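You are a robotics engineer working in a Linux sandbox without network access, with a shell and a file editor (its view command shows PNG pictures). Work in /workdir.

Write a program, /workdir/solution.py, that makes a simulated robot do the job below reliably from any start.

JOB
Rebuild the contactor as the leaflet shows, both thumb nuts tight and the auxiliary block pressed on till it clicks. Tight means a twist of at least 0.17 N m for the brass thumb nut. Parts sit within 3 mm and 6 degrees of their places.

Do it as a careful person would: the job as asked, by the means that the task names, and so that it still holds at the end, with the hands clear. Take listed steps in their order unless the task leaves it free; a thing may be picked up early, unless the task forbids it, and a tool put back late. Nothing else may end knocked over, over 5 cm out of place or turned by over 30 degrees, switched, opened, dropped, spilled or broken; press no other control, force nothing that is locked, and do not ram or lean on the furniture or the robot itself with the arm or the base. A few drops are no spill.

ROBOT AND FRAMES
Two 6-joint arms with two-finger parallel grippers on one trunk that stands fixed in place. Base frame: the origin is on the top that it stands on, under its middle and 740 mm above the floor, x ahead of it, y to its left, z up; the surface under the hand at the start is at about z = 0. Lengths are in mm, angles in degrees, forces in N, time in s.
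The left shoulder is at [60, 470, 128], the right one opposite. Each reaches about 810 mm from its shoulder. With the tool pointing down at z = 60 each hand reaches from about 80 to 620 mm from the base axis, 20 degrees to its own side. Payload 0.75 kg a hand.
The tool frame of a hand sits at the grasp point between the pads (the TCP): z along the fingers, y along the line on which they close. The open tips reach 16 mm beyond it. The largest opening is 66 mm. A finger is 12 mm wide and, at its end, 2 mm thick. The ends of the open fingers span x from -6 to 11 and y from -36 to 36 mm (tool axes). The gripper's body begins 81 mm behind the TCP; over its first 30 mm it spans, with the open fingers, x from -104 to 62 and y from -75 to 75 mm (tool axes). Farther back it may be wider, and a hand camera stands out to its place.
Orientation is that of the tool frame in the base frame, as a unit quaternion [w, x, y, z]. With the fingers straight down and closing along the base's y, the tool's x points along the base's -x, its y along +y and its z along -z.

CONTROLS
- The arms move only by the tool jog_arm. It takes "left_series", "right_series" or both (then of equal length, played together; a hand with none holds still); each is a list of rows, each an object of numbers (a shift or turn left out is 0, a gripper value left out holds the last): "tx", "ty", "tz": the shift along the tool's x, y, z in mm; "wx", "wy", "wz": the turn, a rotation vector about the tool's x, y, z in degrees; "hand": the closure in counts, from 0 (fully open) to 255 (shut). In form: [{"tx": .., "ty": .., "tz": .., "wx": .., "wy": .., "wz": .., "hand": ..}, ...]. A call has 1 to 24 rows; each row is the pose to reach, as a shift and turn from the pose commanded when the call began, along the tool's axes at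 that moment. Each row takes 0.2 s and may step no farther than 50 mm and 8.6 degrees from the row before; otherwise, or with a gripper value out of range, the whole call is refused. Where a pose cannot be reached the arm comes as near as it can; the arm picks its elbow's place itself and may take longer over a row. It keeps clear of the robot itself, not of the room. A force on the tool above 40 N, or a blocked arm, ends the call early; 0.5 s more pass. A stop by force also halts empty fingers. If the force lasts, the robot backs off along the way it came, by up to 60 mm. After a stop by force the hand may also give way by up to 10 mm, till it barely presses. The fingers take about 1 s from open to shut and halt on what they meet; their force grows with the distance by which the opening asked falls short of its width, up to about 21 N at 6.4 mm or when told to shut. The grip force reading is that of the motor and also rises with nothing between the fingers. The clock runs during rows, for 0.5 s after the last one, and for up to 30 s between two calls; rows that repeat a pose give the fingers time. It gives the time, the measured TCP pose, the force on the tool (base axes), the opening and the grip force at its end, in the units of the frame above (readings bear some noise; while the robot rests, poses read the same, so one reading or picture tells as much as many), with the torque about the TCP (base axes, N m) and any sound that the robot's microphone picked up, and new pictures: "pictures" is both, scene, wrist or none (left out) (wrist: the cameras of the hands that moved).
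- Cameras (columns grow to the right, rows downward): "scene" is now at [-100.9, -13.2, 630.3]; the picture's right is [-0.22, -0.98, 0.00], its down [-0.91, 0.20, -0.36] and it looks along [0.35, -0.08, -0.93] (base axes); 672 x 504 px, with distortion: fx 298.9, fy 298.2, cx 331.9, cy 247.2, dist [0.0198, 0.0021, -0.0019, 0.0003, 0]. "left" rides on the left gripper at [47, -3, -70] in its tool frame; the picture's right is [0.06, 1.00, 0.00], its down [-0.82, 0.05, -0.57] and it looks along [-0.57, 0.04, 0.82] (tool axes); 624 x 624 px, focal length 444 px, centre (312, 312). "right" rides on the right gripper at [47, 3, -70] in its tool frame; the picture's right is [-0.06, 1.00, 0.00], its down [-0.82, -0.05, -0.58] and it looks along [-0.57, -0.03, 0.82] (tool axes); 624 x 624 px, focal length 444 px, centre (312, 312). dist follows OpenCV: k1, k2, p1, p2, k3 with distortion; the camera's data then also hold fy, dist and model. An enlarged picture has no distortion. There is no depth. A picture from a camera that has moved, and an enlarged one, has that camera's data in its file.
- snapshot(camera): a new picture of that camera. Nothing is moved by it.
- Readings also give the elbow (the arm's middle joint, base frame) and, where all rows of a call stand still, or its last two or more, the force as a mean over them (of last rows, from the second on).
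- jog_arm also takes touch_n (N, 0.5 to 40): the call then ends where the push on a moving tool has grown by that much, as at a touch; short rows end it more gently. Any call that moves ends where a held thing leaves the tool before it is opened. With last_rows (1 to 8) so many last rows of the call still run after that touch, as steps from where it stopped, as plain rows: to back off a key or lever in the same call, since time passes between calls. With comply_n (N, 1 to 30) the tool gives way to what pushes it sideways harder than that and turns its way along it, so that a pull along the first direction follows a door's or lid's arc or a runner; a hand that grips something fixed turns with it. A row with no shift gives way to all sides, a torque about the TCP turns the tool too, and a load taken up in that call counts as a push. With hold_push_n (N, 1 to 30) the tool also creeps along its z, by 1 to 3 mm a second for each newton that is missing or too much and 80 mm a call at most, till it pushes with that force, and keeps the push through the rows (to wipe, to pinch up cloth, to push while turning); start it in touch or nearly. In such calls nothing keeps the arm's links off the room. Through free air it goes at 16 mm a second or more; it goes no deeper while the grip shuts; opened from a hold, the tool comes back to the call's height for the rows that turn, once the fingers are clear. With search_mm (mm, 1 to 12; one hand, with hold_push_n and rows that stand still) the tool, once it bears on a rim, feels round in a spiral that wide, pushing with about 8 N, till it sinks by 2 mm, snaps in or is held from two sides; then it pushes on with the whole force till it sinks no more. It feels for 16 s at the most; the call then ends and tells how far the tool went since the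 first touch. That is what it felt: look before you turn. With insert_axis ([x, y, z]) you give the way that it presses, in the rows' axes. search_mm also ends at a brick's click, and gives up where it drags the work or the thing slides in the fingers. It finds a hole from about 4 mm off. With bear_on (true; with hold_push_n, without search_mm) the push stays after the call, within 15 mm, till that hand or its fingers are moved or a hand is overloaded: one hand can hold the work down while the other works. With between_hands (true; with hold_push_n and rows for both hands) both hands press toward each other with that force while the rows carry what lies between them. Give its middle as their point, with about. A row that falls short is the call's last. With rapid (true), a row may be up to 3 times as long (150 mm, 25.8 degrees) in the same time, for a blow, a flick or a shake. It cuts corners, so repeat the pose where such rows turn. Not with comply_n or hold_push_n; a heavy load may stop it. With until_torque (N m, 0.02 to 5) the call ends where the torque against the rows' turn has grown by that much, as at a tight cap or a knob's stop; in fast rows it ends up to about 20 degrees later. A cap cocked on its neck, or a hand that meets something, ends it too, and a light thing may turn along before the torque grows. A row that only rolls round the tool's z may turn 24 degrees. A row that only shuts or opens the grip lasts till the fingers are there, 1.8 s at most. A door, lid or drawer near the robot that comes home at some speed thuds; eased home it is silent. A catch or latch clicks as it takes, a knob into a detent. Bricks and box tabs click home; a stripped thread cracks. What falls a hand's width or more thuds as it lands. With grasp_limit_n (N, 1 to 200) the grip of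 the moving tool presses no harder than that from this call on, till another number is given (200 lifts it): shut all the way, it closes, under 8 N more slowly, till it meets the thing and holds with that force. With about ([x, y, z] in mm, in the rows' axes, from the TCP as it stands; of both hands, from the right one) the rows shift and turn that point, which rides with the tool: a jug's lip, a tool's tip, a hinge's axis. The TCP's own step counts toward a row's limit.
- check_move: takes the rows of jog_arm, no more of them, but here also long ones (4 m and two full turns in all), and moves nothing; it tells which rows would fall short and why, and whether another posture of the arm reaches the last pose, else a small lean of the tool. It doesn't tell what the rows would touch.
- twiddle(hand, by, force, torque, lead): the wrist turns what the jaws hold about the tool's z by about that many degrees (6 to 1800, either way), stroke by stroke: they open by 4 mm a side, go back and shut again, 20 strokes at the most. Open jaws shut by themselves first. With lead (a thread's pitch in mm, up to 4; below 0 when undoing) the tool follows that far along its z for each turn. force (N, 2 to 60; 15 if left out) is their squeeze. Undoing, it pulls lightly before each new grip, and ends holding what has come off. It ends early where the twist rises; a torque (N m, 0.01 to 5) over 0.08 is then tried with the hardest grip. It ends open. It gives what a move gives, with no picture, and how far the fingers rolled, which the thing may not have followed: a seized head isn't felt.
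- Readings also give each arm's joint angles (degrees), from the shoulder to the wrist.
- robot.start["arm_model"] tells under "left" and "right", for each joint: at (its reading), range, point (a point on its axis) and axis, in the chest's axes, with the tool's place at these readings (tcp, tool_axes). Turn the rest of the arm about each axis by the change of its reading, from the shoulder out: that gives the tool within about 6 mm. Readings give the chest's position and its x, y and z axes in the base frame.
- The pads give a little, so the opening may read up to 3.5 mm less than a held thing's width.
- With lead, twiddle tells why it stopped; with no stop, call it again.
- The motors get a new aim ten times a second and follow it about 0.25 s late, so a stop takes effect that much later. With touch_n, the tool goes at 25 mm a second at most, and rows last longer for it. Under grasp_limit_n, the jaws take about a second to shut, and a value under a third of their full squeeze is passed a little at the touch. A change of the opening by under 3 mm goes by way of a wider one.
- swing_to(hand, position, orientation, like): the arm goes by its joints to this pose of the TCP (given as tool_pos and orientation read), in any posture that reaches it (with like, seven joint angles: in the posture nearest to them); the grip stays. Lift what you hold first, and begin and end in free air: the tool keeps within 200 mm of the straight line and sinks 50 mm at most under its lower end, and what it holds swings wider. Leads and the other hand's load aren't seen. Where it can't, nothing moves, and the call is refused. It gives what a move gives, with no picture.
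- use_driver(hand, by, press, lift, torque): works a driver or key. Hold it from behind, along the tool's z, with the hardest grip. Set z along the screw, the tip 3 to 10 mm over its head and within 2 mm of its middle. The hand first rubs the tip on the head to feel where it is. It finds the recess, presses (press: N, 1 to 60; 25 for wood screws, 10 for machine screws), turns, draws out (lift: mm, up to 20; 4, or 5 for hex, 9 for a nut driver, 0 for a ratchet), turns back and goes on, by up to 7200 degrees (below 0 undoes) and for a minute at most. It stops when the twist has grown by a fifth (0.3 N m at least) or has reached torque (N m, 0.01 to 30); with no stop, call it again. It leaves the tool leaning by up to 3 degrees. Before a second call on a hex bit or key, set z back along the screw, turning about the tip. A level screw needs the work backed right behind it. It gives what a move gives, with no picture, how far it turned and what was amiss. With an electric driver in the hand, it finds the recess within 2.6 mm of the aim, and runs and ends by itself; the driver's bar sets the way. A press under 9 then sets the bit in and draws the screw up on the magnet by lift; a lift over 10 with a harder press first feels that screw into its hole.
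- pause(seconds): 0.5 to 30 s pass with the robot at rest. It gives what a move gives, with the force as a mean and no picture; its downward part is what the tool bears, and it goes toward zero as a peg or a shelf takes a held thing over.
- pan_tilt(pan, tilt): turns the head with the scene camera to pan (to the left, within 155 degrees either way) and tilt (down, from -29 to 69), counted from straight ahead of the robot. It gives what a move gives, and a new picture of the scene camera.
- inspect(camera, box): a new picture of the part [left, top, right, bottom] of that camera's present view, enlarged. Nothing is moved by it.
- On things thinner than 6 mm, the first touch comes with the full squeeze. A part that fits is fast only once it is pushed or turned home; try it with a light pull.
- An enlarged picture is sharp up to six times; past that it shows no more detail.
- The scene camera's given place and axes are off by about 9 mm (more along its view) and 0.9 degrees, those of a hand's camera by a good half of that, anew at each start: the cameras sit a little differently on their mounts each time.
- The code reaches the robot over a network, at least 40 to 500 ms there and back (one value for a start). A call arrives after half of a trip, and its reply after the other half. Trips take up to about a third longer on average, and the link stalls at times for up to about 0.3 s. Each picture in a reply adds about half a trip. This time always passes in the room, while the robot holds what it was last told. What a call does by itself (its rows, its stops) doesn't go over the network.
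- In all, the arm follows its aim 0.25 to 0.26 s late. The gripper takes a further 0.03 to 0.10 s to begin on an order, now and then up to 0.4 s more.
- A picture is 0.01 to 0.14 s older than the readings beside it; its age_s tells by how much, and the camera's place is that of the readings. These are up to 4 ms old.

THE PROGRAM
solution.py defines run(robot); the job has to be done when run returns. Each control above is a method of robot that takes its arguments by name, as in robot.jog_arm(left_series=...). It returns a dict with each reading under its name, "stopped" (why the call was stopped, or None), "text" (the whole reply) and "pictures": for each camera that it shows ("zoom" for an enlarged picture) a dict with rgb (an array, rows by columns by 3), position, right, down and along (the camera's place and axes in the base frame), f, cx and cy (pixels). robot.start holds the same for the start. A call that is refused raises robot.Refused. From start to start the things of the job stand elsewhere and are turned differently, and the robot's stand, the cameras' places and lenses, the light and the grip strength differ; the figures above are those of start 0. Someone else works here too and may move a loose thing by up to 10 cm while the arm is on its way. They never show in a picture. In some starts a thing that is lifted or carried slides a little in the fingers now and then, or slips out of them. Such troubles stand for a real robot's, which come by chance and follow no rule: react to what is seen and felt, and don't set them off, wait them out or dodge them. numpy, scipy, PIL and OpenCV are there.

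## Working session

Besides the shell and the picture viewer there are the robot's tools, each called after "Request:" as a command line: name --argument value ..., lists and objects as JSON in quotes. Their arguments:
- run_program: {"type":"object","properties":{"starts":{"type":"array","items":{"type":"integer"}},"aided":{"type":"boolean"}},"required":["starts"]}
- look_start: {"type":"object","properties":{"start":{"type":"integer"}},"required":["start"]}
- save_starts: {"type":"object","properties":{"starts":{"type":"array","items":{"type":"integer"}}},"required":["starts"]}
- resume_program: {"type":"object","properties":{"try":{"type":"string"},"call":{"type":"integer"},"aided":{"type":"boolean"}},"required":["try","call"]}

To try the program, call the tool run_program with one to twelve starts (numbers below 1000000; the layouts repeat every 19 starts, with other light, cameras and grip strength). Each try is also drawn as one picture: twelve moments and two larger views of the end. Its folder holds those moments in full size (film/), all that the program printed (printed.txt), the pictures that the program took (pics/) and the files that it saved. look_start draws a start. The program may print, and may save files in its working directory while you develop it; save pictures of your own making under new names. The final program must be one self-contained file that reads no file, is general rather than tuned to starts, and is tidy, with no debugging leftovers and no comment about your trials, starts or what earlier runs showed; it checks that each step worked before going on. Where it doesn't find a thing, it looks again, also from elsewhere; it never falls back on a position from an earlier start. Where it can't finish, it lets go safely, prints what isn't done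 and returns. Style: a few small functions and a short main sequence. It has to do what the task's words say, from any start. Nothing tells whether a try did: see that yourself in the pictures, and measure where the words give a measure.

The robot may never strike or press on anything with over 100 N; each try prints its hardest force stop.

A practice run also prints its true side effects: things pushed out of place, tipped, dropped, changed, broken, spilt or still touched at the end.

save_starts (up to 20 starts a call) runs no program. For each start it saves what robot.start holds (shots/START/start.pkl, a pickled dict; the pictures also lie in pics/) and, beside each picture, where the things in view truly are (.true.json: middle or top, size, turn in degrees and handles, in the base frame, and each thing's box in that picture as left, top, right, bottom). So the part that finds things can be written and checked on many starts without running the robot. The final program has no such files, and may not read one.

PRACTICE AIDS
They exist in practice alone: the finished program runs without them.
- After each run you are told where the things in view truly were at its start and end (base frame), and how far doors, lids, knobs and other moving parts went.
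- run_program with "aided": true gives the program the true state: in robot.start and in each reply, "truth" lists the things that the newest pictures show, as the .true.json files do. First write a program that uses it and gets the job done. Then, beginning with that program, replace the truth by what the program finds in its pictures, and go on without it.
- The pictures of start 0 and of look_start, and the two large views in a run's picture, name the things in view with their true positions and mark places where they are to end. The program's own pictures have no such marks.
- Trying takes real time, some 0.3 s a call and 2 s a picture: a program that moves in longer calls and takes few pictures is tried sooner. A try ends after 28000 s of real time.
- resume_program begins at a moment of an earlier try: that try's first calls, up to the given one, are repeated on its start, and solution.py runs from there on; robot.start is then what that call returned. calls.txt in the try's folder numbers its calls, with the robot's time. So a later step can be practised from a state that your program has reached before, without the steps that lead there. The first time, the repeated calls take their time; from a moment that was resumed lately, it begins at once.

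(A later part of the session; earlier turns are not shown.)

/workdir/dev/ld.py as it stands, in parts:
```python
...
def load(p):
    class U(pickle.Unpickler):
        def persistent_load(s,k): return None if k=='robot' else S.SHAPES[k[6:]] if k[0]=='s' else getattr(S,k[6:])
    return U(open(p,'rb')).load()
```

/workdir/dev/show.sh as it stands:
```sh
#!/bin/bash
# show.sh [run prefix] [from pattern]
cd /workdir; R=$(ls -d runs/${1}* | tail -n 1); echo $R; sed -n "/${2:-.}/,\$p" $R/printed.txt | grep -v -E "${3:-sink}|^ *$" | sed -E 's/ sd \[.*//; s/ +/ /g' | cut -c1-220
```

```bash
cd /workdir; dev/show.sh 026_start0 "===== nut" "sink|fit |chi" | cut -c1-190
```

```text
runs/026_start0
 540 ===== nut 99
 540 lean [ 2.57 0. 2.16 -0. -20. 0. ]
 553 grip [ 0.35 0.15 0.15 -0. 0.06 -0.07]
 557 load 22.6 [ 0.88 0.22 -0.27 0.47 -1.68 -0.63]
 560 load 22.6 [ 0.82 0.14 -0.34 0.48 -0.94 -0.88]
 573 load 22.6 [ 1.29 0.13 -0.39 0.41 -2.88 -1.44]
 573 seen [-0.24 0.49 -1.77 -0.38 2.36 0.8 ]
 577 seated [ -0.01 -0.34 -1.15 -3.24 0.01 160.59]
 582 nut [-46.19 0.06 106.1 0. 0. 160.61] [ -1.32 1.31 -23.32 -0.08 0.39 -0.04] [ 0.28 0.6 -0.3 0.13 -0.13 0.25]
 592 nut [-46.61 -0.14 106.41 0. 0. 160.61] [ 0.17 -0.61 0.19 -0.04 -0.14 -0.13] [-0.21 0.57 0.51 0.51 -0.3 -0.01]
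 594 rolled 134.24 -0.07 22.9 [ 0.3 -0.1 6.9]
 597 nut [-46.69 -0.29 106.37 0. 0. 160.61] [ 1.02 -0.73 2.45 -0.36 -0.39 1.3 ] [ 0.05 0.55 0.38 0.41 -0.06 -0.36]
 599 rolled 134.88 -0.1 22.8 [ 0.3 -2.1 -1.2]
 602 nut [-46.62 -0.29 105.96 0. 0. 160.61] [ 1.21 0.18 2.71 -0.66 -0.44 1.34] [ 0.02 0.52 0.33 0.51 -0.1 -0.89]
 604 rolled 134.37 -0.08 22.9 [-0.4 0.4 0.6]
 607 nut [-46.64 -0.26 105.72 0. 0. 160.61] [ 0.76 0.42 2.94 -0.66 -0.36 1.81] [ 0.02 0.54 0.23 0.26 -0.05 -0.97]
 609 rolled 134.01 -0.11 22.7 [-0.3 -1.5 0.7]
 612 nut [-46.65 -0.3 105.54 0. 0. 160.61] [ 1.47 0.5 3.01 -0.76 -0.13 2.35] [-0.01 0.55 0.19 0.35 -0.25 -0.64]
 616 nut [-46.63 -0.23 105.36 0. 0. 160.61] [ 0.53 0.65 4.89 -0.43 -0. 0.19] [ 0.5 0.19 0.71 -0.12 -0.43 -0.46]
 618 rolled 134.37 -0.07 22.5 [1.7 3.6 0.3]
 621 nut [-46.63 -0.16 105.1 0. 0. 160.61] [ 0.34 0.68 5.01 -0.16 0.22 0.59] [ 0.39 0.22 0.63 0.06 -0.39 -0.54]
 623 rolled 134.07 -0.09 23.0 [ 1.1 1.1 -0.8]
 626 nut [-46.8 -0.13 104.94 0. 0. 160.61] [ 0.08 -0.06 4.92 0.01 0.22 0.52] [ 0.44 0.21 0.6 0.01 -0.08 0.11]
 628 rolled 134.3 -0.09 22.8 [ 0.9 1.4 -0.4]
 631 nut [-46.75 -0.01 104.45 0. 0. 160.61] [ 0.24 0.6 4.48 -0.19 0.17 1.17] [ 0.57 0.12 0.7 -0.28 -0.21 0.2 ]
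 633 rolled 134.06 -0.05 22.5 [ 1.6 0.7 -0.2]
 636 nut [-46.74 0.06 104.25 0. 0. 160.61] [ 0.41 -0.17 4.31 0.03 0.24 1.65] [ 0.61 0.21 0.59 -0.1 0.08 0.55]
 638 rolled 133.58 -0.06 22.5 [ 0.9 0.5 -0.4]
 641 nut [-46.79 0.05 104.03 0. 0. 160.61] [ 0.36 -0.04 4.03 0.01 0.26 2.35] [ 0.64 0.16 0.64 -0.15 0.18 1.11]
 643 rolled 134.14 -0.12 22.9 [ 0.4 1. -0.7]
 646 nut [-46.78 0.11 103.62 0. 0. 160.61] [ 0.26 0.16 3.72 -0.03 0.26 2.87] [ 0.64 0.19 0.56 -0.28 0.34 1.4 ]
 648 rolled 134.04 -0.08 22.9 [ 0.7 -1.4 -0.6]
 651 nut [-46.8 0.14 103.31 0. 0. 160.61] [ 0.72 0.42 3.41 -0.21 0.37 3.6 ] [ 0.7 0.15 0.56 -0.32 0.06 1.73]
 653 rolled 133.96 -0.11 22.5 [0.4 0. 0.7]
 656 nut [-46.83 0.07 103.17 0. 0. 160.61] [ 0.27 0.14 3.17 -0.12 0.27 4.57] [ 0.66 0.17 0.51 -0.24 0.14 1.8 ]
 658 rolled 134.61 -0.06 22.5 [ 0.8 0.8 -1.1]
 661 nut [-46.95 -0.06 103.07 0. 0. 160.61] [ 0.14 0.01 3.06 -0.05 0.34 4.43] [0.58 0.13 0.54 0.01 0.29 1.54]
 663 rolled 133.97 -0.1 22.4 [ 1.4 0.2 -0.6]
 666 nut [-46.84 0.02 102.69 0. 0. 160.61] [ 0.32 0.12 2.7 -0.06 0.37 4.45] [0.69 0.06 0.65 0.06 0.34 2.29]
 668 rolled 134.4 -0.09 22.6 [ 0. -0.2 0. ]
 671 nut [-46.84 -0. 102.47 0. 0. 160.61] [ 0.81 0.45 2.36 -0.19 0.47 5.43] [0.67 0.1 0.6 0.23 0.63 1.93]
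 673 rolled 133.88 -0.11 22.7 [ 1. -0.2 -0.1]
 676 nut [-46.92 -0.08 102.35 0. 0. 160.61] [-0.37 0.05 2.26 -0.09 0.33 6.17] [0.66 0.06 0.65 0.02 0.49 2.17]
 678 STOPPED jog_arm stopped in row 4 (right hand): the torque grew by the amount asked; the commanded pose is now the measured one
 678 rolled 19.59 0.23 22.6 [-1.1 -1.4 0. ]
 679 stop TRUE base 180 -50 foot 0 tilt 0 yaw -89 | nut 7 -338 foot 10 tilt 0 yaw -92 | nut 181 -96 foot 102 tilt 0 yaw -99
 680 test 20.47 1.11 -0.2 22.6 [-0.7 -1.5 0.1]
 681 test TRUE base 180 -50 foot 0 tilt 0 yaw -89 | nut 7 -338 foot 10 tilt 0 yaw -92 | nut 181 -96 foot 102 tilt 0 yaw -99
 682 test 22.58 1.01 -0.18 22.7 [-0.5 -1.6 -0.6]
 683 test TRUE base 180 -50 foot 0 tilt 0 yaw -89 | nut 7 -338 foot 10 tilt 0 yaw -92 | nut 181 -96 foot 102 tilt 0 yaw -101
 684 test 24.53 1.06 -0.23 22.7 [ 0.3 -1.4 1. ]
 685 test TRUE base 180 -50 foot 0 tilt 0 yaw -89 | nut 7 -338 foot 10 tilt 0 yaw -92 | nut 181 -96 foot 102 tilt 0 yaw -102
 686 test 26.62 0.97 -0.21 22.7 [0.9 1.3 3.3]
 687 test TRUE base 180 -50 foot 0 tilt 0 yaw -89 | nut 7 -338 foot 10 tilt 0 yaw -92 | nut 181 -96 foot 102 tilt 0 yaw -104
 688 test 28.53 1.06 -0.19 22.7 [-0.4 -1.2 -0.4]
 689 test TRUE base 180 -50 foot 0 tilt 0 yaw -89 | nut 7 -338 foot 10 tilt 0 yaw -92 | nut 181 -96 foot 102 tilt 0 yaw -105
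 690 test 30.28 1.31 -0.22 22.7 [0.8 0. 4.7]
 691 test TRUE base 180 -50 foot 0 tilt 0 yaw -89 | nut 7 -338 foot 10 tilt 0 yaw -92 | nut 181 -96 foot 102 tilt 0 yaw -107
 692 test 32.34 1.25 -0.22 22.7 [0.2 1. 3.3]
 693 test TRUE base 180 -50 foot 0 tilt 0 yaw -89 | nut 7 -338 foot 10 tilt 0 yaw -92 | nut 181 -96 foot 102 tilt 0 yaw -108
 694 test 34.31 1.28 -0.22 22.8 [-0.9 -2.5 0.2]
 695 test TRUE base 180 -50 foot 0 tilt 0 yaw -89 | nut 7 -338 foot 10 tilt 0 yaw -92 | nut 181 -96 foot 102 tilt 0 yaw -109
 696 test 36.21 1.38 -0.25 22.8 [ 1. -1.7 1.9]
 697 test TRUE base 180 -50 foot 0 tilt 0 yaw -89 | nut 7 -338 foot 10 tilt 0 yaw -92 | nut 181 -96 foot 102 tilt 0 yaw -110
 698 test 38.33 1.26 -0.3 22.8 [ 1.6 -1.2 3. ]
 699 test TRUE base 180 -50 foot 0 tilt 0 yaw -89 | nut 7 -338 foot 10 tilt 0 yaw -92 | nut 181 -96 foot 102 tilt 0 yaw -112
 700 test 40.34 1.25 -0.28 22.8 [ 0.3 -1.3 2.1]
 701 test TRUE base 180 -50 foot 0 tilt 0 yaw -89 | nut 7 -338 foot 10 tilt 0 yaw -92 | nut 181 -96 foot 102 tilt 0 yaw -112
 702 test 42.34 1.25 -0.31 22.8 [ 1. -3.5 2. ]
 703 test TRUE base 180 -50 foot 0 tilt 0 yaw -89 | nut 7 -338 foot 10 tilt 0 yaw -92 | nut 181 -96 foot 102 tilt 0 yaw -113
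 704 test 44.42 1.17 -0.23 22.9 [-0.1 -2.3 2.2]
 705 test TRUE base 180 -50 foot 0 tilt 0 yaw -89 | nut 7 -338 foot 10 tilt 0 yaw -92 | nut 181 -96 foot 102 tilt 0 yaw -113
 706 test 46.37 1.21 -0.26 22.9 [-0.6 -4.5 1.9]
 707 test TRUE base 180 -50 foot 0 tilt 0 yaw -89 | nut 7 -338 foot 10 tilt 0 yaw -92 | nut 181 -96 foot 102 tilt 0 yaw -114
 708 test 48.42 1.17 -0.21 22.6 [-1.1 -5. 1.9]
 709 test TRUE base 180 -50 foot 0 tilt 0 yaw -89 | nut 7 -338 foot 10 tilt 0 yaw -92 | nut 181 -96 foot 102 tilt 0 yaw -114
 710 test 50.28 1.31 -0.16 22.5 [-1. -4.8 3. ]
 711 test TRUE base 180 -50 foot 0 tilt 0 yaw -89 | nut 7 -338 foot 10 tilt 0 yaw -92 | nut 181 -96 foot 102 tilt 0 yaw -114
 716 done TRUE base 180 -50 foot 0 tilt 0 yaw -89 | nut 7 -338 foot 10 tilt 0 yaw -92 | nut 181 -96 foot 102 tilt 0 yaw -114
 717 CHECKPOINT nut
 717 ===== nut 124
 717 lean [ 1.94 0. 1.55 0. -15. 0. ]
 735 grip [ 0.73 0.11 -0.54 0.08 0.12 -0.11]
 739 load 23.0 [ 0.56 0.12 -1.29 0.01 1.95 -0.19]
 742 load 23.0 [ 1.18 0.05 -1.46 -0.07 -0.12 -0.53]
 760 load 23.0 [ 1.99 -0.03 -2.59 -0.2 -1.08 -0.58]
 760 seen [ 0.16 -0.43 -1.01 0.24 1.02 0.11]
 765 seated [ -0.43 0.29 -0.86 1.23 0.32 -129.94]
 771 nut [ 45.69 0.39 106.36 -0. -0. -129.94] [ 1.79 -0.5 -24.98 0.2 0.02 0.11] [-0.29 0.69 -0.44 0.51 0.31 0.24]
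 781 nut [ 45.15 -0.35 107.68 -0. -0. -129.94] [-1.74 0.42 2.06 -0.05 0.02 -0.21] [ 0.24 0.19 1.08 0.45 -0.6 -0.35]
 788 nut [ 45.1 -0.58 107.86 -0. -0. -129.94] [-0.53 0.58 9.84 -0.17 -0.09 -0.14] [-0.34 -0.02 0.59 0.47 0.05 0.24]
 790 rolled 134.77 -0.03 22.4 [-0.6 -0.4 -0.7]
 793 nut [ 45.14 -0.64 107.62 -0. -0. -129.94] [ 2.76 -0.94 9.69 -0.34 -0.15 1.16] [-0.14 -0.11 0.57 0.5 0.01 -0.3 ]
 806 nut [ 45.06 -0.53 107.5 -0. -0. -129.94] [-4.28 0.7 9.77 0.18 -0.27 -0.38] [ 1.81 0.54 0.69 1.58 -0.32 0.46]
 819 nut [ 45.07 -0.49 107.48 -0. -0. -129.93] [ 0.94 0.99 9.8 -0.11 0.34 0.21] [-1.12 0.11 1.55 0.15 -0.25 0.2 ]
 821 STOPPED jog_arm stopped in row 9 (right hand): the torque grew by the amount asked; the commanded pose is now the measured one
 821 rolled 46.3 0.1 21.9 [-0.3 -1.3 -1.1]
 824 nut [ 44.99 -0.72 107.67 -0. -0. -129.93] [ 5.8 3.26 9.49 -0.92 0.66 0.92] [ 0.02 -0.03 0.07 0.12 -0.42 -0.35]
 837 nut [ 45.1 -0.52 107.35 -0. -0. -129.93] [ 0.49 -1.21 9.62 0.21 0.11 0.19] [ 1.05 0.84 -0.14 0.6 0.01 0.33]
 839 STOPPED jog_arm stopped in row 9 (right hand): the torque grew by the amount asked; the commanded pose is now the measured one
 839 rolled 41.25 0.11 22.9 [-0.6 -0.3 2. ]
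 842 nut [ 45.34 -0.26 106.93 -0. -0. -129.93] [ 0.88 -2.42 9.02 0.28 0.13 0.52] [-0.02 0.11 -0.21 0.03 0.39 -0.32]
 846 nut [ 45.23 -0.23 106.86 -0. -0. -129.93] [ 0.44 -0.56 9.3 0.04 0.04 0.13] [-0.02 0.49 0.43 0.31 0.53 -0.57]
 848 STOPPED jog_arm stopped in row 7 (right hand): the torque grew by the amount asked; the commanded pose is now the measured one
 848 rolled 29.27 0.11 22.8 [-0.9 -0.4 1.1]
 851 nut [ 45.15 -0.42 107.07 -0. -0. -129.92] [ 0.34 -0.84 9.31 0.1 -0.18 -0.51] [-0. 0.09 -0.15 -0.07 0.02 0.21]
 853 STOPPED jog_arm stopped in row 12 (right hand): the torque grew by the amount asked; the commanded pose is now the measured one
 853 rolled 66.48 0.11 22.5 [ 0.1 -0.7 0.2]
 856 nut [ 45.13 -0.54 107.15 -0. -0. -129.92] [ 1.74 -1.3 9.19 0.13 -0.26 -0.28] [-0.02 -0.01 0.04 -0.03 0.07 -0.18]
 869 nut [ 45.15 -0.63 107.1 -0. -0. -129.92] [ 0.9 -0.51 9.26 0.16 0.18 -0.01] [ 0.68 0.55 0.32 0.8 -0.98 -0.04]
 871 STOPPED jog_arm stopped in row 5 (right hand): the torque grew by the amount asked; the commanded pose is now the measured one
 871 rolled 21.21 0.17 22.6 [-1. -0.3 0. ]
 874 nut [ 45.11 -0.71 107.16 -0. -0. -129.92] [-0.81 -1.31 9.15 0.54 -0.33 -0.02] [ 0.01 -0.07 0.07 -0.25 -0.33 0. ]
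 876 STOPPED jog_arm stopped in row 20 (right hand): the torque grew by the amount asked; the commanded pose is now the measured one
 876 rolled 112.88 0.12 22.6 [ 0.4 0.5 -0.1]
 879 nut [ 45.06 -0.76 106.96 -0. -0. -129.92] [ 1.42 -0.65 8.76 0.35 0.03 0.35] [ 0.04 0.14 -0.16 0. -0.04 -0.34]
 889 nut [ 45.08 -0.72 106.94 -0. -0. -129.92] [ 0.71 0.23 9.11 -0.3 0.09 -0.02] [ 0.41 0.81 -0.12 -0.01 -0.63 0.62]
 891 STOPPED jog_arm stopped in row 15 (right hand): the torque grew by the amount asked; the commanded pose is now the measured one
 891 rolled 76.53 0.11 22.6 [ 0.2 -0.3 0.4]
 894 nut [ 45.09 -0.69 106.72 -0. -0. -129.91] [ 1.91 -1.41 8.65 0.17 -0.05 0.19] [-0.16 0.06 -0.1 -0.22 0.18 0.23]
 907 nut [ 45.07 -0.74 106.75 -0. -0. -129.91] [ 1.34 -0.6 8.95 0.06 0.12 -0.07] [ 0.81 0.89 -0.27 0.91 0.21 0.67]
 920 nut [ 45.12 -0.85 106.72 -0. -0. -129.91] [0.71 0.03 8.81 0.26 0.15 0.05] [1.78 0.89 0.31 0.97 0.15 0.19]
 922 STOPPED jog_arm stopped in row 18 (right hand): the torque grew by the amount asked; the commanded pose is now the measured one
 922 rolled 96.35 0.09 22.8 [-0.6 0.7 1.5]
 925 nut [ 45.06 -0.84 106.58 -0. -0. -129.91] [ 1.39 -1.02 8.47 0.17 0.42 0.59] [-0.09 0.1 -0.21 -0.01 0.3 -0.5 ]
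 938 nut [ 45.09 -1.04 106.72 -0. -0. -129.91] [ 0.7 1.21 8.79 -0.36 0.19 0.14] [ 0.52 0.85 -0.15 0.35 0.65 -0.16]
 940 STOPPED jog_arm stopped in row 7 (right hand): the torque grew by the amount asked; the commanded pose is now the measured one
 940 rolled 31.96 0.12 22.7 [-0.4 1.1 0.5]
 943 nut [ 45.09 -0.92 106.56 -0. -0. -129.91] [ 1.54 -0.18 8.28 -0.2 0.26 0.23] [-0.01 0.06 -0.08 -0.24 -0.39 0.04]
 956 nut [ 45.08 -0.88 106.45 -0. -0. -129.9 ] [ 0.55 0.02 8.63 -0.05 0.02 -0.04] [ 0.7 0.74 -0.04 0.42 -0.44 0.5 ]
 958 STOPPED jog_arm stopped in row 13 (right hand): the torque grew by the amount asked; the commanded pose is now the measured one
 958 rolled 65.41 0.11 22.3 [-0.4 0.6 0.2]
 961 nut [ 45.11 -0.83 106.25 -0. -0. -129.9 ] [ 1.82 -1.68 8.02 0.13 -0.2 0.17] [-0.25 -0.08 0.19 -0.29 -0.24 0.07]
 974 nut [ 45.1 -0.48 105.77 -0. -0. -129.9 ] [-11.9 5.09 8.47 -0.23 -0.13 -1.29] [-0.54 0.61 0.17 0.3 -0.22 -0.01]
 987 nut [ 45.14 -0.81 106.19 -0. -0. -129.89] [ 0.1 0.89 8.37 -0.24 -0.06 -0.1 ] [ 1.11 0.63 0.29 0.88 -0.55 0.03]
 989 STOPPED jog_arm stopped in row 4 (right hand): the torque grew by the amount asked; the commanded pose is now the measured one
 989 rolled 15.88 0.11 22.8 [-1.3 0. 0. ]
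 992 nut [ 45.15 -0.89 106.25 -0. -0. -129.89] [-2.54 -1.14 8.13 0.25 -0.45 0.11] [-0.01 -0.08 0.1 -0.16 -0.47 -0.28]
1001 nut [ 45.01 -1.01 106.39 -0. -0. -129.89] [-0.66 0.92 8.54 -0.3 -0.15 0.05] [-0.7 0.35 0.7 -0.2 -0.81 0.5 ]
1003 STOPPED jog_arm stopped in row 12 (right hand): the torque grew by the amount asked; the commanded pose is now the measured one
1003 rolled 63.72 0.12 22.5 [-0.1 -1.6 -0.7]
1006 nut [ 45.03 -0.9 106.2 -0. -0. -129.89] [ 1.92 -0.69 8.12 -0.04 -0.3 0.6 ] [ 0.03 0.01 0.06 -0.18 -0.26 -0.04]
1016 nut [ 45.06 -1.13 106.32 -0. -0. -129.89] [-0.51 0.18 8.36 -0.14 -0.31 -0.03] [ 0.72 0.57 0.25 0.12 -0.47 0.27]
1018 STOPPED jog_arm stopped in row 6 (right hand): the torque grew by the amount asked; the commanded pose is now the measured one
1018 rolled 28.32 0.09 22.8 [-0.2 -0.6 -1.2]
1025 done TRUE base 176 -51 foot 0 tilt 0 yaw -88 | nut 175 -5 foot 105 tilt 0 yaw -161 | nut 178 -97 foot 102 tilt 0 yaw -112
1026 CHECKPOINT nut
1026 ===== block 159
1026 lean [ 2.59 0. 1.63 0. -15. 0. ]
1041 grip [ 0.09 -0.12 0.26 0.01 -0.04 -0.31]
1045 load 40.9 [ 0.54 -0.03 -0.36 -0.19 0.52 -0.27]
1048 load 40.9 [ 0.57 -0.06 -0.38 0.21 0.46 -0.25]
1061 TEXT heard: snap
1069 load 40.9 [ 0.39 0.01 -0.46 0.18 0.93 -0.14]
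1069 seen [ 0.3 0.03 1.81 0.12 -0.03 -0.32]
1070 press [176.44 -44.18 128.81] [-0.7 1.4 14.2] 0
1071 press [176.45 -44.17 128.84] [-0.3 0.5 14.9] 0
1072 press [176.35 -44.18 128.75] [ 0.6 -0.5 17. ] 0
1073 press [176.35 -44.26 128.81] [ 0.1 -0.1 18.2] 0
1074 press [176.35 -44.25 128.73] [ 0.4 -0.1 17.5] 0
1075 press [176.35 -44.25 128.76] [-0.6 -1.8 20. ] 0
1076 press [176.26 -44.34 128.79] [ 0.3 -1.4 21.3] 0
1077 press [176.26 -44.43 128.82] [ 0.1 -2.9 22.9] 0
1078 press [176.26 -44.43 128.72] [-0.2 -3.5 24.5] 0
1079 press [176.36 -44.33 128.42] [-1. -1.7 25.3] 0
1080 press [176.25 -44.01 127.48] [-1.1 -1. 24.6] 0
1081 press [176.35 -43.8 126.61] [-1.5 -3.1 25.2] 0
1082 press [176.26 -44. 125.81] [-1.2 -2.6 25.7] 0
1083 press [176.14 -43.39 124.94] [-1.6 -2.8 24.8] 0
1084 press [176.14 -43.37 124.17] [-2. -3.3 24.5] 0
1085 press [176.34 -43.15 122.4 ] [-1.1 -2.2 25.2] 0
1086 press [176.34 -42.94 121.43] [-1.7 -3.2 25.5] 0
1087 press [176.23 -42.74 120.63] [-2.1 -2.8 26. ] 0
1088 press [176.33 -42.53 119.06] [-0.8 -1.1 27.1] 0
1089 press [176.33 -42.53 118.96] [-1.3 -1.4 29.1] 0
1090 pressed TRUE base 176 -51 foot 0 tilt 0 yaw -88 | hood 176 -50 foot 80 tilt 0 yaw -88 | block 176 -50 foot 102 tilt 0 yaw -88
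1096 seated [ 0.55 -0. 2.13 0.17 -0.34 -0.03]
1096 MISHAP the block is not on its seat [176.54 -51.21 103.58 -0.12 -0.4 -88.23]
1097 mishap TRUE base 176 -51 foot 0 tilt 0 yaw -88 | block 176 -50 foot 102 tilt 0 yaw -88
1109 search base 0.71 [175.52 -51.36 0. 0. 0. 92. ]
1109 search block [(0.39, array([233.45, -58.93, 1.56, 92.29])), (0.37, array([ 318.11, -149.44, 2.3 , 78.09])), (0.31, array([304.29, -32.68, 1.56, 83.2 ]))]
1116 search base 0.71 [175.78 -51.39 0. 0. 0. 92.04]
1116 search block [(0.39, array([227.64, -61.58, 9.98, 91.87])), (0.35, array([ 323.56, -178.29, 4.9 , 141.67])), (0.35, array([307.28, -33.05, -2.51, 85.42])), (0.34, array([ 321.78, -151.0
1123 search base 0.7 [175.49 -51.36 0. 0. 0. 92.01]
1123 search block [(0.44, array([234.22, -54.02, 1.58, 91.97])), (0.37, array([304.03, -38.31, 0.81, 86.96])), (0.35, array([ 319.18, -149.49, 0.52, 79.34]))]
1123 TROUBLE the block could not be found
```

```bash
cd /workdir; dev/show.sh 026_start0 "^ *771 nut" "fit |chi" | head -48 | cut -c1-150;  dev/show.sh 026_start0 "^ *1048 load" "fit |chi" | head -26 | cut -c1-150
```

```text
runs/026_start0
 771 nut [ 45.69 0.39 106.36 -0. -0. -129.94] [ 1.79 -0.5 -24.98 0.2 0.02 0.11] [-0.29 0.69 -0.44 0.51 0.31 0.24]
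 772 sink [ 1.76 -1.45 -20.52 -0.05 -0.02 0.25] 0 [0.5 0.3 0.8] False
 773 sink [ 2.11 -0.61 -13.79 -0.16 0.01 0.33] 0 [-0.2 0.3 1. ] False
 774 sink [ 1.82 -0.67 -10.89 -0.16 0.01 0.32] 0 [-0.5 -0.8 1.3] False
 775 sink [ 1.68 -0.7 -8.07 -0.27 0.04 0.42] 0 [1. 1.1 2.3] False
 776 sink [ 1.31 -0.84 -4.13 -0.02 0.07 0.28] 0 [0.8 1.3 1.3] False
 777 sink [ 0.34 0.29 -2.01 -0.09 0.21 0.16] 0 [0.4 1.8 0.6] False
 778 sink [-0.17 0.42 -1.69 -0.16 -0.01 0.17] 1.18 [0. 1.9 0.8] False
 779 sink [-0.37 -0.19 -1.06 0.09 0.03 0.01] 2.04 [1.4 0.1 1.4] False
 780 sink [-0.37 0.67 0.48 -0.05 -0.04 0.01] 0 [-0.4 1.5 2.4] False
 781 nut [ 45.15 -0.35 107.68 -0. -0. -129.94] [-1.74 0.42 2.06 -0.05 0.02 -0.21] [ 0.24 0.19 1.08 0.45 -0.6 -0.35]
 782 sink [-1.9 0.03 4.2 0.17 -0.04 -0.33] 0 [ 0.1 -0.1 1.6] True
 783 sink [-1.48 0.95 6.01 -0.27 0.09 -0.33] 0 [ 0.1 -1.5 0.7] True
 784 sink [-1.36 1.12 6.84 -0.38 0.13 -0.33] -0.83 [-1.2 -3.3 0.1] True
 785 sink [-1.76 0.04 8.63 0.06 -0.01 -0.35] 0 [0.3 3.3 1.7] True
 786 sink [-1.53 0.36 9.16 -0.05 0.03 -0.35] -0.53 [0.2 2.4 0.7] True
 787 sink [-0.45 0.11 9.78 -0.16 0.06 -0.24] -1.15 [1. 2.2 1.1] True
 788 nut [ 45.1 -0.58 107.86 -0. -0. -129.94] [-0.53 0.58 9.84 -0.17 -0.09 -0.14] [-0.34 -0.02 0.59 0.47 0.05 0.24]
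 790 rolled 134.77 -0.03 22.4 [-0.6 -0.4 -0.7]
 793 nut [ 45.14 -0.64 107.62 -0. -0. -129.94] [ 2.76 -0.94 9.69 -0.34 -0.15 1.16] [-0.14 -0.11 0.57 0.5 0.01 -0.3 ]
 794 sink [ 2.84 -0.79 9.77 -0.27 0.08 0.64] -3.08 [-1.4 -3.1 2.5] True
 795 sink [ 2.92 -0.85 9.77 -0.27 0.09 0.28] -3.08 [ 0.2 -1.3 6.2] True
 796 sink [ 2.97 -0.77 9.77 -0.27 0.1 0.28] -3.08 [ 1.5 -3.8 5.6] True
 797 sink [ 2.97 -0.77 9.87 -0.27 0.1 0.28] -3.18 [ 1.7 -1.1 5.3] True
 798 sink [ 3.03 -0.69 9.85 -0.16 0.06 0.17] -3.15 [ 2.5 -0.4 8.9] True
 799 sink [ 3.04 -1.19 9.89 0.06 -0.01 0.27] -3.2 [ 2.8 -0.8 8.9] True
 800 sink [ 3.02 -1.05 9.89 0.06 -0.01 0.27] -3.2 [ 4.5 0.8 10.1] True
 801 sink [ 2.96 -0.91 9.87 0.12 0.2 0.15] -3.18 [ 3.9 -3. 8.4] True
 802 sink [ 2.86 -0.85 9.86 0.16 0.31 0.01] -3.17 [ 2.8 -4.5 6.3] True
 803 sink [ 2.76 -0.79 9.75 0.19 0.42 0.04] -3.06 [ 4.3 -3.2 6. ] True
 804 sink [ 2.29 -0.95 9.73 0.26 0.27 0.04] -3.04 [ 4.8 -1.7 9.9] True
 805 sink [ 1.3 -0.61 9.55 0.2 0.06 0.01] -2.86 [ 4.4 -2.9 6.2] True
 806 nut [ 45.06 -0.53 107.5 -0. -0. -129.94] [-4.28 0.7 9.77 0.18 -0.27 -0.38] [ 1.81 0.54 0.69 1.58 -0.32 0.46]
 807 sink [-5.76 1.1 9.57 0.18 -0.27 -0.59] -2.8 [ 2.3 -3.7 4.1] True
 808 sink [-5.81 1.02 9.57 0.18 -0.27 -0.59] -2.8 [ 1.1 -2.4 4. ] True
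 809 sink [-5.79 0.88 9.57 0.18 -0.28 -0.48] -2.8 [0.9 2.6 6.8] True
 810 sink [-5.66 1.04 9.6 0.07 -0.25 -0.34] -2.83 [ 0.9 -1.3 2.5] True
 811 sink [-5.63 1.26 9.62 -0.04 -0.21 -0.23] -2.86 [-0.3 0.7 4. ] True
 812 sink [-5.62 1.26 9.61 0.03 -0.35 -0.33] -2.84 [-1.9 1.2 2.9] True
 813 sink [-5.59 1.12 9.61 0.04 -0.35 -0.48] -2.84 [-1.4 4.6 4.6] True
 814 sink [-5.65 1.04 9.61 0.04 -0.35 -0.48] -2.84 [-2.2 4.4 5.9] True
 815 sink [-3.41 0.98 9.57 -0.22 -0.36 -0.47] -2.8 [-2.8 4.6 3.7] True
 816 sink [-1.99 0.35 9.56 -0.18 -0.25 -0.33] -2.79 [-3.1 7.3 6. ] True
 817 sink [-1.97 0.35 9.55 -0.11 -0.39 -0.33] -2.78 [-2.9 8.5 6.6] True
 818 sink [ 0.84 0.19 9.43 -0.08 0.42 0.23] -2.66 [-2.7 2.5 5.5] True
 819 nut [ 45.07 -0.49 107.48 -0. -0. -129.93] [ 0.94 0.99 9.8 -0.11 0.34 0.21] [-1.12 0.11 1.55 0.15 -0.25 0.2 ]
 821 STOPPED jog_arm stopped in row 9 (right hand): the torque grew by the amount asked; the commanded pose is now the measured one
runs/026_start0
1048 load 40.9 [ 0.57 -0.06 -0.38 0.21 0.46 -0.25]
1049 sink [ 2.05 -0.2 -10.76 0.12 -0.09 0.1 ] 0 [ 0.5 -0.6 0.6] False
1050 sink [ 2.17 0.1 -7.25 0.05 0.16 -0. ] 0 [0.6 2.2 0.5] False
1051 sink [ 1.27 -0.11 -7.03 0.13 -0.07 0. ] 1.45 [ 0.1 -0.4 1.6] False
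1052 sink [ 1.23 0.39 -4.53 0.05 0. -0.02] 0 [0.9 0.9 0.9] False
1053 sink [ 0.77 0.08 -2.38 0.05 0. -0.02] 0 [0.5 0.8 1.7] False
1054 sink [ 0.26 0.38 -1.27 0.05 0. -0.03] 0 [0.5 1.2 1.9] False
1055 sink [ 0.18 0.17 -0.15 0.05 0. -0.03] 0 [0.6 0.8 1.8] False
1056 sink [ 2.07 0.7 -4.66 -0.03 0.24 -0.05] 0 [ 0.5 -0.6 1.2] False
1057 sink [ 1.47 0.69 -3.58 -0.03 0.24 -0.06] 0 [0.1 0.7 3. ] False
1058 sink [ 1.24 0.48 -3.44 -0.14 0.16 0.1 ] 1.3 [ 0.8 -1.9 2.7] False
1059 sink [ 1.29 0.28 -3.22 -0.13 0.16 0.1 ] 2.6 [0.7 0.7 9.3] False
1060 sink [ 0.69 0.27 0.24 -0.13 0.16 0.08] 0 [ 0.4 -1.4 2.4] False
1061 TEXT heard: snap
1061 sink [ 2.1 -0.23 -4.36 -0.13 0.16 0.08] 0 [ 0.5 -0.4 6.6] False
1062 sink [ 2.07 -0.23 -4.26 -0.13 0.16 0.08] 1.4 [ 1.4 1.7 10.2] False
1063 sink [ 1.95 -0.13 -4.19 -0.13 0.16 0.08] 2.8 [ 0.3 -0.4 12.1] False
1064 sink [ 2.11 -0.13 -4.15 0.12 -0.25 0.01] 4.31 [ 0.8 2.6 13.1] False
1065 sink [ 2.11 -0.03 -4.18 0.1 -0.41 0.17] 5.03 [ 0.2 0.9 13.7] False
1066 sink [ 2.11 -0.03 -4.18 0.1 -0.41 0.17] 5.03 [ 0.8 1.7 13.5] False
1067 sink [ 2.11 -0.04 -4.21 0.1 -0.57 0.17] 5.06 [ 0.1 1.5 13. ] False
1068 sink [ 2.11 -0.04 -4.21 0.1 -0.57 0.17] 5.06 [ 0.5 1.1 13.2] False
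1069 load 40.9 [ 0.39 0.01 -0.46 0.18 0.93 -0.14]
1069 seen [ 0.3 0.03 1.81 0.12 -0.03 -0.32]
1070 press [176.44 -44.18 128.81] [-0.7 1.4 14.2] 0
```

```bash
cd /workdir; for s in 1 4; do dev/show.sh 026_start$s "" "sink" | grep -E "=====|MISHAP|TROUBLE|TRUE|STOPPED|TEXT|search b[ar]|seated|seen|load|Error|grip" | tail -n +3 | cut -c1-200; done
```

```text
 25 ===== core 50
 42 grip [-0.44 -0.09 -0.46 -0.1 0.02 -0.36]
 46 load 13.4 [-0.97 0.4 -1.87 0.08 0.32 -0.04]
 52 load 13.4 [-0.8 0.45 -1.84 0.39 -0.07 0.02]
 74 load 13.4 [-0.6 0.4 -1.88 0.09 -0.28 -0.02]
 103 load 13.4 [-0.45 0.4 -2.06 0.33 -0.02 0.32]
 103 seen [-0.7 0.14 0.4 0.12 0.38 -0.38]
 108 seated [-0.21 -0.03 1. -0.17 0.4 -0.1 ]
 110 ===== coil 53
 128 grip [-0.44 0.19 -0.18 0.09 0.12 -0.03]
 132 load 47.5 [-1.6 0.32 -0.71 -0.34 -0.57 -0.14]
 139 load 47.5 [-1.39 0.35 -1.02 0.08 -0.19 0.09]
 156 load 47.5 [-1.25 0.38 -1.36 0.33 -0.24 0.22]
 182 load 47.5 [-1.19 0.44 -1.69 0.27 0.3 0.36]
 182 seen [ 0.15 1.04 -0.32 0.07 -0.25 -0.34]
 187 seated [-0.26 0.96 -0.48 0.22 0.05 -0.08]
 188 ===== armature 56
 208 grip [ 0.12 -0.18 -0.81 -0.01 -0.2 -0.07]
 209 MISHAP the armature is not between the fingers [140.08 216.97 9.38 0.32 -0.34 85.14]
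 210 mishap TRUE base 142 -1 foot 0 tilt 0 yaw -71 | armature 141 215 foot 10 tilt 0 yaw -96
 223 search base 0.83 [141.22 0.51 0. 0. 0. 109.79]
 242 grip [ 0.07 1.37 -0.22 -0.37 -0.3 0.09]
 243 MISHAP the armature is not between the fingers [140.27 216.73 9.34 0.34 -0.39 84.81]
 244 mishap TRUE base 142 -1 foot 0 tilt 0 yaw -71 | armature 140 215 foot 10 tilt 0 yaw -96
 257 search base 0.83 [141.25 0.51 0. 0. 0. 109.79]
 276 grip [-0.73 0.08 0.23 0.07 -0.24 0.28]
 280 load 12.4 [-0.83 0.52 -0.06 0.87 -0.08 0.26]
 287 load 12.4 [-0.78 0.5 -0.09 0.63 -0.08 0.24]
 300 load 12.4 [-0.72 0.48 -0.13 0.55 -0.08 0.21]
 326 load 12.4 [-0.75 0.54 -0.34 0.64 0.1 0.21]
 326 seen [-0.42 0.43 0.16 0.02 0.21 0.08]
 331 seated [-0.71 0.26 -0.51 0.21 0.51 0.08]
 332 ===== deck 98
 350 grip [-0.08 0.53 0.64 -0.06 -0.04 -0.28]
 354 load 55.1 [-0.21 -0.28 1.06 -0.45 0.23 -0.01]
 357 load 55.1 [-0.16 -0.27 0.98 -0.29 0.35 0.02]
 393 load 55.1 [-0.28 -0.26 1.08 -0.28 0.67 0.02]
 393 seen [-0.35 0.07 -0.26 0.24 -0.2 0.13]
 398 seated [ 0.53 -0. -0.08 0.09 0.41 -179.92]
 399 ===== bridge 101
 420 grip [ 0.51 -0.86 1.49 0.14 0.26 -0.11]
 422 STOPPED jog_arm stopped in row 12 (left hand): the held thing left the tool; the commanded pose is now the measured one
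 422 MISHAP the bridge left the fingers [ 63.61 309.42 20.51 -0.29 0.75 76.99]
 423 mishap TRUE base 142 -1 foot 0 tilt 0 yaw -71 | bridge -10 307 foot 10 tilt 0 yaw -86 | bridge 62 306 foot 10 tilt 0 yaw -103 | bridge 134 303 foot 10 tilt 0 yaw -82
 436 search base 0.76 [141.18 0.49 0. 0. 0. 109.75]
 436 search bridge [(0.9, array([132. , 306.7 , 6.48, 98.01])), (0.9, array([ 58.92, 309.06, 6.21, 77.48])), (0.9, array([-13.07, 308.45, 5.98, 94.33])), (0.56, array([153.23, 7.22, 5.61, 19.83]))]
 452 grip [-0.47 -0.15 1.45 0.28 -0.13 -0.23]
 456 load 33.0 [-0.91 0.48 3.09 0.25 -0.97 0.16]
 461 load 33.0 [-0.74 0.63 3.18 0.32 -1.45 0.09]
 470 load 33.0 [ 0.07 0.66 1.28 1.95 -0.87 0.77]
 496 load 33.0 [-0.32 0.72 1.72 2.32 -0.19 0.81]
 496 seen [-0.31 1.04 0.75 0.32 -0.42 -0.31]
 501 seated [ 0.52 -0.03 2.37 0.62 0.85 0.01]
 501 MISHAP the bridge is not on its seat [148.66 -20.69 87.11 -0.39 1.17 109.88]
 502 mishap TRUE base 142 -1 foot 0 tilt 0 yaw -71 | bridge -10 306 foot 10 tilt 0 yaw -87 | bridge 61 306 foot 10 tilt 0 yaw -103 | bridge 149 -23 foot 86 tilt 0 yaw -71
 514 search base 0.72 [141.23 0.45 0. 0. 0. 109.78]
 514 search bridge [(0.91, array([-13.41, 308.18, 5.64, 94.25])), (0.9, array([ 58.54, 308.58, 6.04, 77.55])), (0.57, array([188.98, -25.09, 4.58, 111.87])), (0.57, array([152.73, 6.84, 6.66, 19.88]))
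 521 search base 0.72 [141.25 0.6 0. 0. 0. 109.8 ]
 521 search bridge [(0.91, array([ 58.21, 308.26, 7.67, 77.16])), (0.89, array([-13.41, 308.22, 6.76, 94.2 ])), (0.53, array([ 155.29, 4.47, 2.37, -159.96])), (0.5, array([189.77, -28.3 , 4.73, 112.65
 528 search base 0.69 [141.27 0.26 0. 0. 0. 109.76]
 528 search bridge [(0.91, array([ 58.51, 308.6 , 5.12, 77.6 ])), (0.9, array([-13.46, 308.16, 4.84, 94.35])), (0.6, array([189.48, -21.92, 4.07, 111.38])), (0.57, array([ 155.02, 9.57, 1.83, -160.08]
 528 TROUBLE the bridge could not be found
 25 ===== core 51
 41 grip [ 0.64 0.69 -0.94 -0.12 0.14 0.09]
 45 load 13.7 [ 0.94 -0.1 -2.01 -0.49 -0. 0.23]
 48 load 13.7 [ 0.9 -0.07 -2.01 -0.36 0.08 0.17]
 71 load 13.6 [ 1.17 0.03 -2.03 -0.09 -0.37 0.22]
 99 load 13.6 [ 1.34 0.17 -2.31 1. -0.26 0.55]
 99 seen [-0.33 -0.24 0.28 0. 0.89 -0.31]
 104 seated [-0.23 -0.37 0.64 -0.25 0.34 -0.11]
 106 ===== coil 53
 120 grip [ 0.34 -0.31 0.47 -0.12 0.17 -0.09]
 124 load 47.7 [-0.65 -0.06 -0.47 -0.56 -0.45 -0.24]
 128 load 47.7 [-0.52 0.01 -0.64 0.16 -0.21 -0. ]
 144 load 47.7 [-0.53 -0.02 -0.7 -0.3 -0.43 -0.18]
 166 load 47.7 [-0.57 -0.02 -0.66 -0.25 -0.38 -0.17]
 166 seen [-0.17 0.12 -0.42 0.06 0.03 -0.08]
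 171 seated [ 0.55 -0. -0.64 -0.12 -0.32 179.88]
 172 ===== armature 56
 188 grip [-0.19 -0.56 -0.25 -0.02 -0.14 0.27]
 192 load 12.5 [-0.06 0.01 -0.53 -0.04 -0.11 0.07]
 195 load 12.5 [-0.03 0.02 -0.52 0.06 -0.01 0.13]
 209 load 12.5 [-0.02 0.03 -0.52 -0.04 -0.02 0.06]
 230 load 12.5 [ 0.02 0.07 -0.68 0.18 -0.16 0.09]
 230 seen [-0.28 -0.33 0.28 -0.02 0.18 0.14]
 235 seated [ 0.08 0.15 0.7 -0. -0.15 179.82]
 236 ===== deck 59
 250 grip [-0.01 -0.28 0.07 0.01 0.17 0.14]
 254 load 55.4 [-0.33 0.32 -0.09 0.6 -0.28 0.23]
 257 load 55.4 [-0.31 0.25 -0.08 0.34 -0.16 0.18]
 287 load 55.4 [-0.43 0.24 0.01 0.34 0.58 0.26]
 287 seen [-0.43 0.65 0.47 0.12 -0.21 0.17]
 292 seated [-0.25 0.55 0.41 -0.04 -0.33 0.17]
 293 ===== bridge 62
 311 grip [ 0.29 -0.18 0.54 0.18 0.08 0.15]
 315 load 32.8 [ 0. 0.01 1.16 -0.48 -0.96 0.39]
 322 load 32.8 [ 0.58 0.1 0.16 0.67 -1.15 0.75]
 332 load 32.8 [ 0.38 0.13 0.42 1.08 -0.77 0.88]
 348 load 32.8 [ 0.33 0.18 0.49 1.39 -0.63 0.97]
 348 seen [-0.66 0.16 0. 0.47 0.1 0.14]
 353 seated [-1. 0.12 -0.76 0.75 -0.25 0.48]
 354 ===== bridge 66
 371 grip [-0.25 0.69 0.07 -0.22 -0.18 -0.39]
 375 load 33.1 [-0.2 0.02 0.92 0.14 -1.25 0.23]
 376 STOPPED jog_arm stopped in row 9 (right hand): the held thing left the tool; the commanded pose is now the measured one
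 376 MISHAP the bridge left the fingers [ 121.67 -168.86 118.63 -1.87 0.9 -93.2 ]
 377 mishap TRUE base 126 -4 foot 0 tilt 0 yaw 90 | bridge 125 -25 foot 86 tilt 0 yaw 90 | bridge 114 -210 foot 10 tilt 90 yaw -56 | bridge 48 -286 foot 10 tilt 0 yaw 94
 389 search base 0.69 [125.19 -1.51 0. 0. 0. 90.15]
 389 search bridge [(0.79, array([ 51.79, -286.44, 5.61, 94.52])), (0.73, array([156.16, 21.92, 2.78, 89.73])), (0.73, array([155.63, -3.3 , 4.12, 88.66])), (0.72, array([157.14, -28.2 , 12.57, 90.97]
 396 search base 0.68 [125.03 -1.23 0. 0. 0. 90.2 ]
 396 search bridge [(0.8, array([ 51.58, -286.54, 4.93, 94.53])), (0.69, array([157.5 , 19.22, 2.56, 88.57])), (0.67, array([160.11, -31.7 , 8.64, 91.11])), (np.float32(0.13), array([163.84, -73.75, 6
 403 search base 0.71 [125.39 -1.73 0. 0. 0. 90.17]
 403 search bridge [(0.78, array([ 51.94, -287. , 4.93, 94.29])), (0.74, array([156.29, -0.16, 2.52, 89.93])), (0.68, array([157.86, -24.72, 11.13, 90.38])), (np.float32(0.4), array([137.96, -12.86, 1
 403 TROUBLE the bridge could not be found
```

```bash
cd /workdir; dev/show.sh 026_start2 "===== hood" "sink|fit |chi|test TRUE" | cut -c1-170 | awk 'NR<14 || /STOP|test|stop|done|=====|MISHAP|TROUBLE|TRUE|load|seen|seated|lean|TEXT|search/'; python3 - <<'E'
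import pickle,numpy as np
np.set_printoptions(suppress=True,precision=1,linewidth=200)
L=pickle.load(open('runs/026_start1/log.pkl','rb'))
for i in list(range(206,212))+list(range(241,245))+list(range(275,279))+list(range(418,423)):
    n,kw,r=L[i]; s='left'
    if n=='jog_arm': print(i+1,[ (k,v[-1].get('hand'),len(v)) for k,v in kw.items() if 'series' in k],np.array(r[s+'_tool_pos']),r[s+'_width'],r[s+'_finger_force'],np.array(r[s+'_contact_force']),r['time'])
E
```

```text
runs/026_start2
 493 ===== hood 86
 493 lean [-0.44 0. 0.45 0. 5. -0. ]
 509 grip [ 0.26 -0.01 0.27 0.02 0.29 -0.19]
 513 load 42.3 [-0.73 -0.08 -0.44 0.63 0.01 -0.27]
 517 load 42.3 [-0.71 -0.07 -0.41 0.65 0.06 -0.28]
 546 load 42.3 [-0.8 -0.06 -0.4 0.7 0.4 -0.32]
 546 seen [-1.24 0.23 -0.41 0.07 -0. -0.06]
 551 seated [ 0.35 -0.08 0.49 0.16 0.25 179.33]
 552 CHECKPOINT hood
 552 ===== nut 89
 552 lean [0. 0. 0. 0. 0. 0.]
 568 grip [-0.57 0.33 -0.93 0.03 -0.11 -0.4 ]
 572 load 22.8 [-0.15 -0.12 -2.21 0.38 1.35 -0.64]
 575 load 22.8 [-0.03 0.01 -2.26 0.29 1.05 -1.4 ]
 597 load 22.8 [-0.45 0.12 -2.09 0.72 3.17 -2.42]
 597 seen [-0.24 0.27 0.24 0.51 -1.92 0.59]
 601 seated [ 0.06 -0.15 0.51 -2.64 -0.69 -159.14]
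 700 STOPPED jog_arm stopped in row 23 (right hand): the torque grew by the amount asked; the commanded pose is now the measured one
 701 stop TRUE base 154 36 foot 0 tilt 0 yaw -117 | nut 133 -5 foot 102 tilt 0 yaw -102 | nut 123 -285 foot 10 tilt 0 yaw -105
 702 test 128.11 0.85 -0.2 22.6 [ 0.1 -1.7 -0.4]
 704 test 129.97 0.99 -0.19 22.6 [ 0.3 -1.9 -0.2]
 706 test 132.35 0.61 -0.22 22.6 [-0.3 -0.4 -0.4]
 708 test 133.97 0.99 -0.26 22.6 [ 0.7 -0.6 0.2]
 710 test 136.04 0.92 -0.23 22.6 [ 0. -2. 0.9]
 712 test 138.1 0.86 -0.2 22.6 [-1.2 -2.6 -0.4]
 714 test 139.94 1.02 -0.26 22.6 [ 1.1 -0.7 0.4]
 716 test 141.99 0.97 -0.22 22.6 [-0.1 -1.8 -0.2]
 718 test 143.82 1.14 -0.28 22.6 [-1. -2.4 1.2]
 720 test 145.77 1.19 -0.27 22.6 [ 0.4 -1.9 0. ]
 722 test 147.62 1.34 -0.27 22.8 [0.8 2.2 3.2]
 724 test 149.79 1.18 -0.35 22.4 [0.6 3. 1.5]
 726 test 151.62 1.34 -0.28 22.9 [-0.1 -0.9 -0.4]
 728 test 153.7 1.26 -0.29 23.0 [-0.6 -2.1 0.4]
 730 test 156.11 0.85 -0.24 23.0 [ 0.4 -2. -0.3]
 732 test 157.9 1.06 -0.21 23.0 [ 0. -0.5 0.1]
 738 done TRUE base 154 36 foot 0 tilt 0 yaw -117 | nut 133 -5 foot 102 tilt 0 yaw -124 | nut 123 -285 foot 10 tilt 0 yaw -105
 740 ===== nut 111
 740 lean [-1.94 0. 1.55 0. 15. -0. ]
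 759 load 22.3 [ 0.33 -0.28 -2.07 -0.81 0.16 -0.01]
 767 load 22.3 [ 0.34 -0.35 -2.22 -1.08 0.65 0.05]
 779 load 22.3 [-0.79 -0.26 -2.12 -0.56 5.79 -0.2 ]
 779 seen [ 0.24 0.71 5.38 0.45 -4.8 -0.04]
 783 load 22.3 [-0.92 -0.12 -2.63 -0.39 7.51 -0.37]
 801 load 22.3 [-1.96 -0.23 -2.03 -0.61 11.86 -0.72]
 801 seen [-0.87 0.83 6.04 -0.03 -3.81 0.4 ]
 805 load 22.3 [-2.05 -0.1 -2.32 -0.36 13.04 -0.84]
 823 load 22.3 [-1.95 -0.3 -2.66 -0.86 13.62 -0.71]
 823 seen [ 0.62 0.46 0.08 -0.27 -0.89 0.44]
 828 seated [ -1.12 -1.14 0.85 -1.31 -0.05 -169.81]
 857 TEXT left hand out of reach, approached as far as the arm can: row 6 (row 6: joint 6 at its end (1 is at the shoulder); short by 1.0 mm and 5.0 degrees)
 860 TEXT left hand out of reach, approached as far as the arm can: row 1 (row 1: joint 6 at its end (1 is at the shoulder); short by 1.0 mm and 5.0 degrees)
 865 TEXT left hand out of reach, approached as far as the arm can: row 1 (row 1: joint 6 at its end (1 is at the shoulder); short by 1.0 mm and 5.0 degrees)
 870 TEXT left hand out of reach, approached as far as the arm can: row 1 (row 1: joint 6 at its end (1 is at the shoulder); short by 1.0 mm and 6.0 degrees)
 875 TEXT left hand out of reach, approached as far as the arm can: row 1 (row 1: joint 6 at its end (1 is at the shoulder); short by 1.0 mm and 6.0 degrees)
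 878 TROUBLE a move was refused (row 1 steps farther than a row can; nothing moved)
207 [('left_series', None, 1)] [142.1 208.7  41.1] 25.4 0.1 [-0.2 -0.7  2.9] 264.4
208 [('left_series', None, 1)] [142.  208.3  39. ] 25.4 0.0 [ 0.8 -1.7  1.9] 265.2
209 [('left_series', 255.0, 2)] [142.  208.2  38.7] 21.5 23.8 [ 0.2 -0.9  2. ] 266.3
211 [('left_series', 133.29545454545453, 2)] [141.7 209.2  37.9] 31.4 0.2 [ 0.4 -1.1  1.3] 267.7
212 [('left_series', None, 5)] [138.5 209.2  63.3] 31.4 0.1 [-0.6  0.2 -2.5] 269.3
242 [('left_series', None, 1)] [140.7 208.3  39.5] 25.1 0.1 [ 0.8 -0.6  1.1] 314.7
243 [('left_series', 255.0, 2)] [140.6 208.4  39.4] 21.3 23.9 [-0.2 -1.7  1.7] 315.9
245 [('left_series', 134.0681818181818, 2)] [140.6 208.5  39.2] 31.2 0.1 [-0.9 -0.8  0.7] 317.3
276 [('left_series', None, 1)] [140.5 209.   40.2] 24.9 0.1 [0.4 0.4 2.4] 361.8
277 [('left_series', 255.0, 2)] [140.4 208.7  39.9] 12.4 24.6 [ 0.4 -0.9  5.8] 363.0
278 [('left_series', None, 12)] [138.9 210.5  52.2] 12.4 23.8 [-0.6  0.4 -4.3] 366.0
279 [('left_series', None, 5)] [135.2 212.   90. ] 12.4 24.6 [-0.8  0.7 -4.7] 367.6
419 [('left_series', None, 1)] [ 69.4 298.9  24.2] 46.2 0.1 [ 2.2  4.  21.2] 511.6
420 [('left_series', None, 1)] [ 69.3 299.   24.2] 46.4 0.4 [ 2.3  8.3 27.5] 512.3
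421 [('left_series', 255.0, 2)] [ 69.5 297.4  24.3] 32.8 24.0 [ 5.3  2.9 15.3] 513.8
422 [('left_series', None, 12)] [ 66.2 300.5  36.2] 0.0 18.8 [0.  0.5 1. ] 517.1
```

```bash
cd /workdir; for s in 0 2; do for f in runs/026_start$s/cp_*; do n=$(basename $f .pkl | cut -c4- | sed 's/^0*//'); echo $s $n $(stat -c %y $f | cut -c12-19) $(grep "^$n " runs/026_start$s/calls.txt | cut -d' ' -f2) pics $(ls runs/026_start$s/pics/*.png | awk -F/ -v n=$n '{split($4,a,"_"); if (a[1]+0<=n) c++} END{print c}'); done; stat -c %y runs/026_start$s/log.pkl; done; ls runs/026_start0/pics | tail -n 3; python3 - <<'E'
import pickle
d=pickle.load(open('shots/0/start.pkl','rb')); print(d['arm_model']['left']['range'])
E
```

```text
0 25 21:41:55 81.2 pics 14
0 107 21:44:53 191.5 pics 21
0 183 21:47:37 289.5 pics 28
0 250 21:50:02 377.5 pics 35
0 310 21:52:20 458.1 pics 41
0 374 21:55:38 569.1 pics 54
0 433 21:57:52 648.9 pics 61
0 488 21:59:54 723.3 pics 68
0 540 22:01:29 795.2 pics 75
0 717 22:12:28 1158.5 pics 102
0 1026 22:32:40 1623.7 pics 152
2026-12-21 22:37:31.649199243 +0000
2 25 21:41:50 76.8 pics 14
2 104 21:44:24 172.1 pics 21
2 192 21:47:44 284.3 pics 37
2 264 21:50:00 365.8 pics 44
2 324 21:52:03 437.6 pics 50
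2 383 21:54:05 508.8 pics 56
2 438 21:55:59 576.1 pics 62
2 493 21:57:53 644.0 pics 68
2 552 21:59:56 713.8 pics 75
2 740 22:09:55 1051.5 pics 101
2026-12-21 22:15:23.113167718 +0000
993_right.png
999_right.json
999_right.png
[[-175.0, 175.0], [-104.0, 70.0], [0.0, 0.0], [2.0, 178.0], [-175.0, 175.0], [-105.0, 126.0], [-175.0, 175.0]]
```

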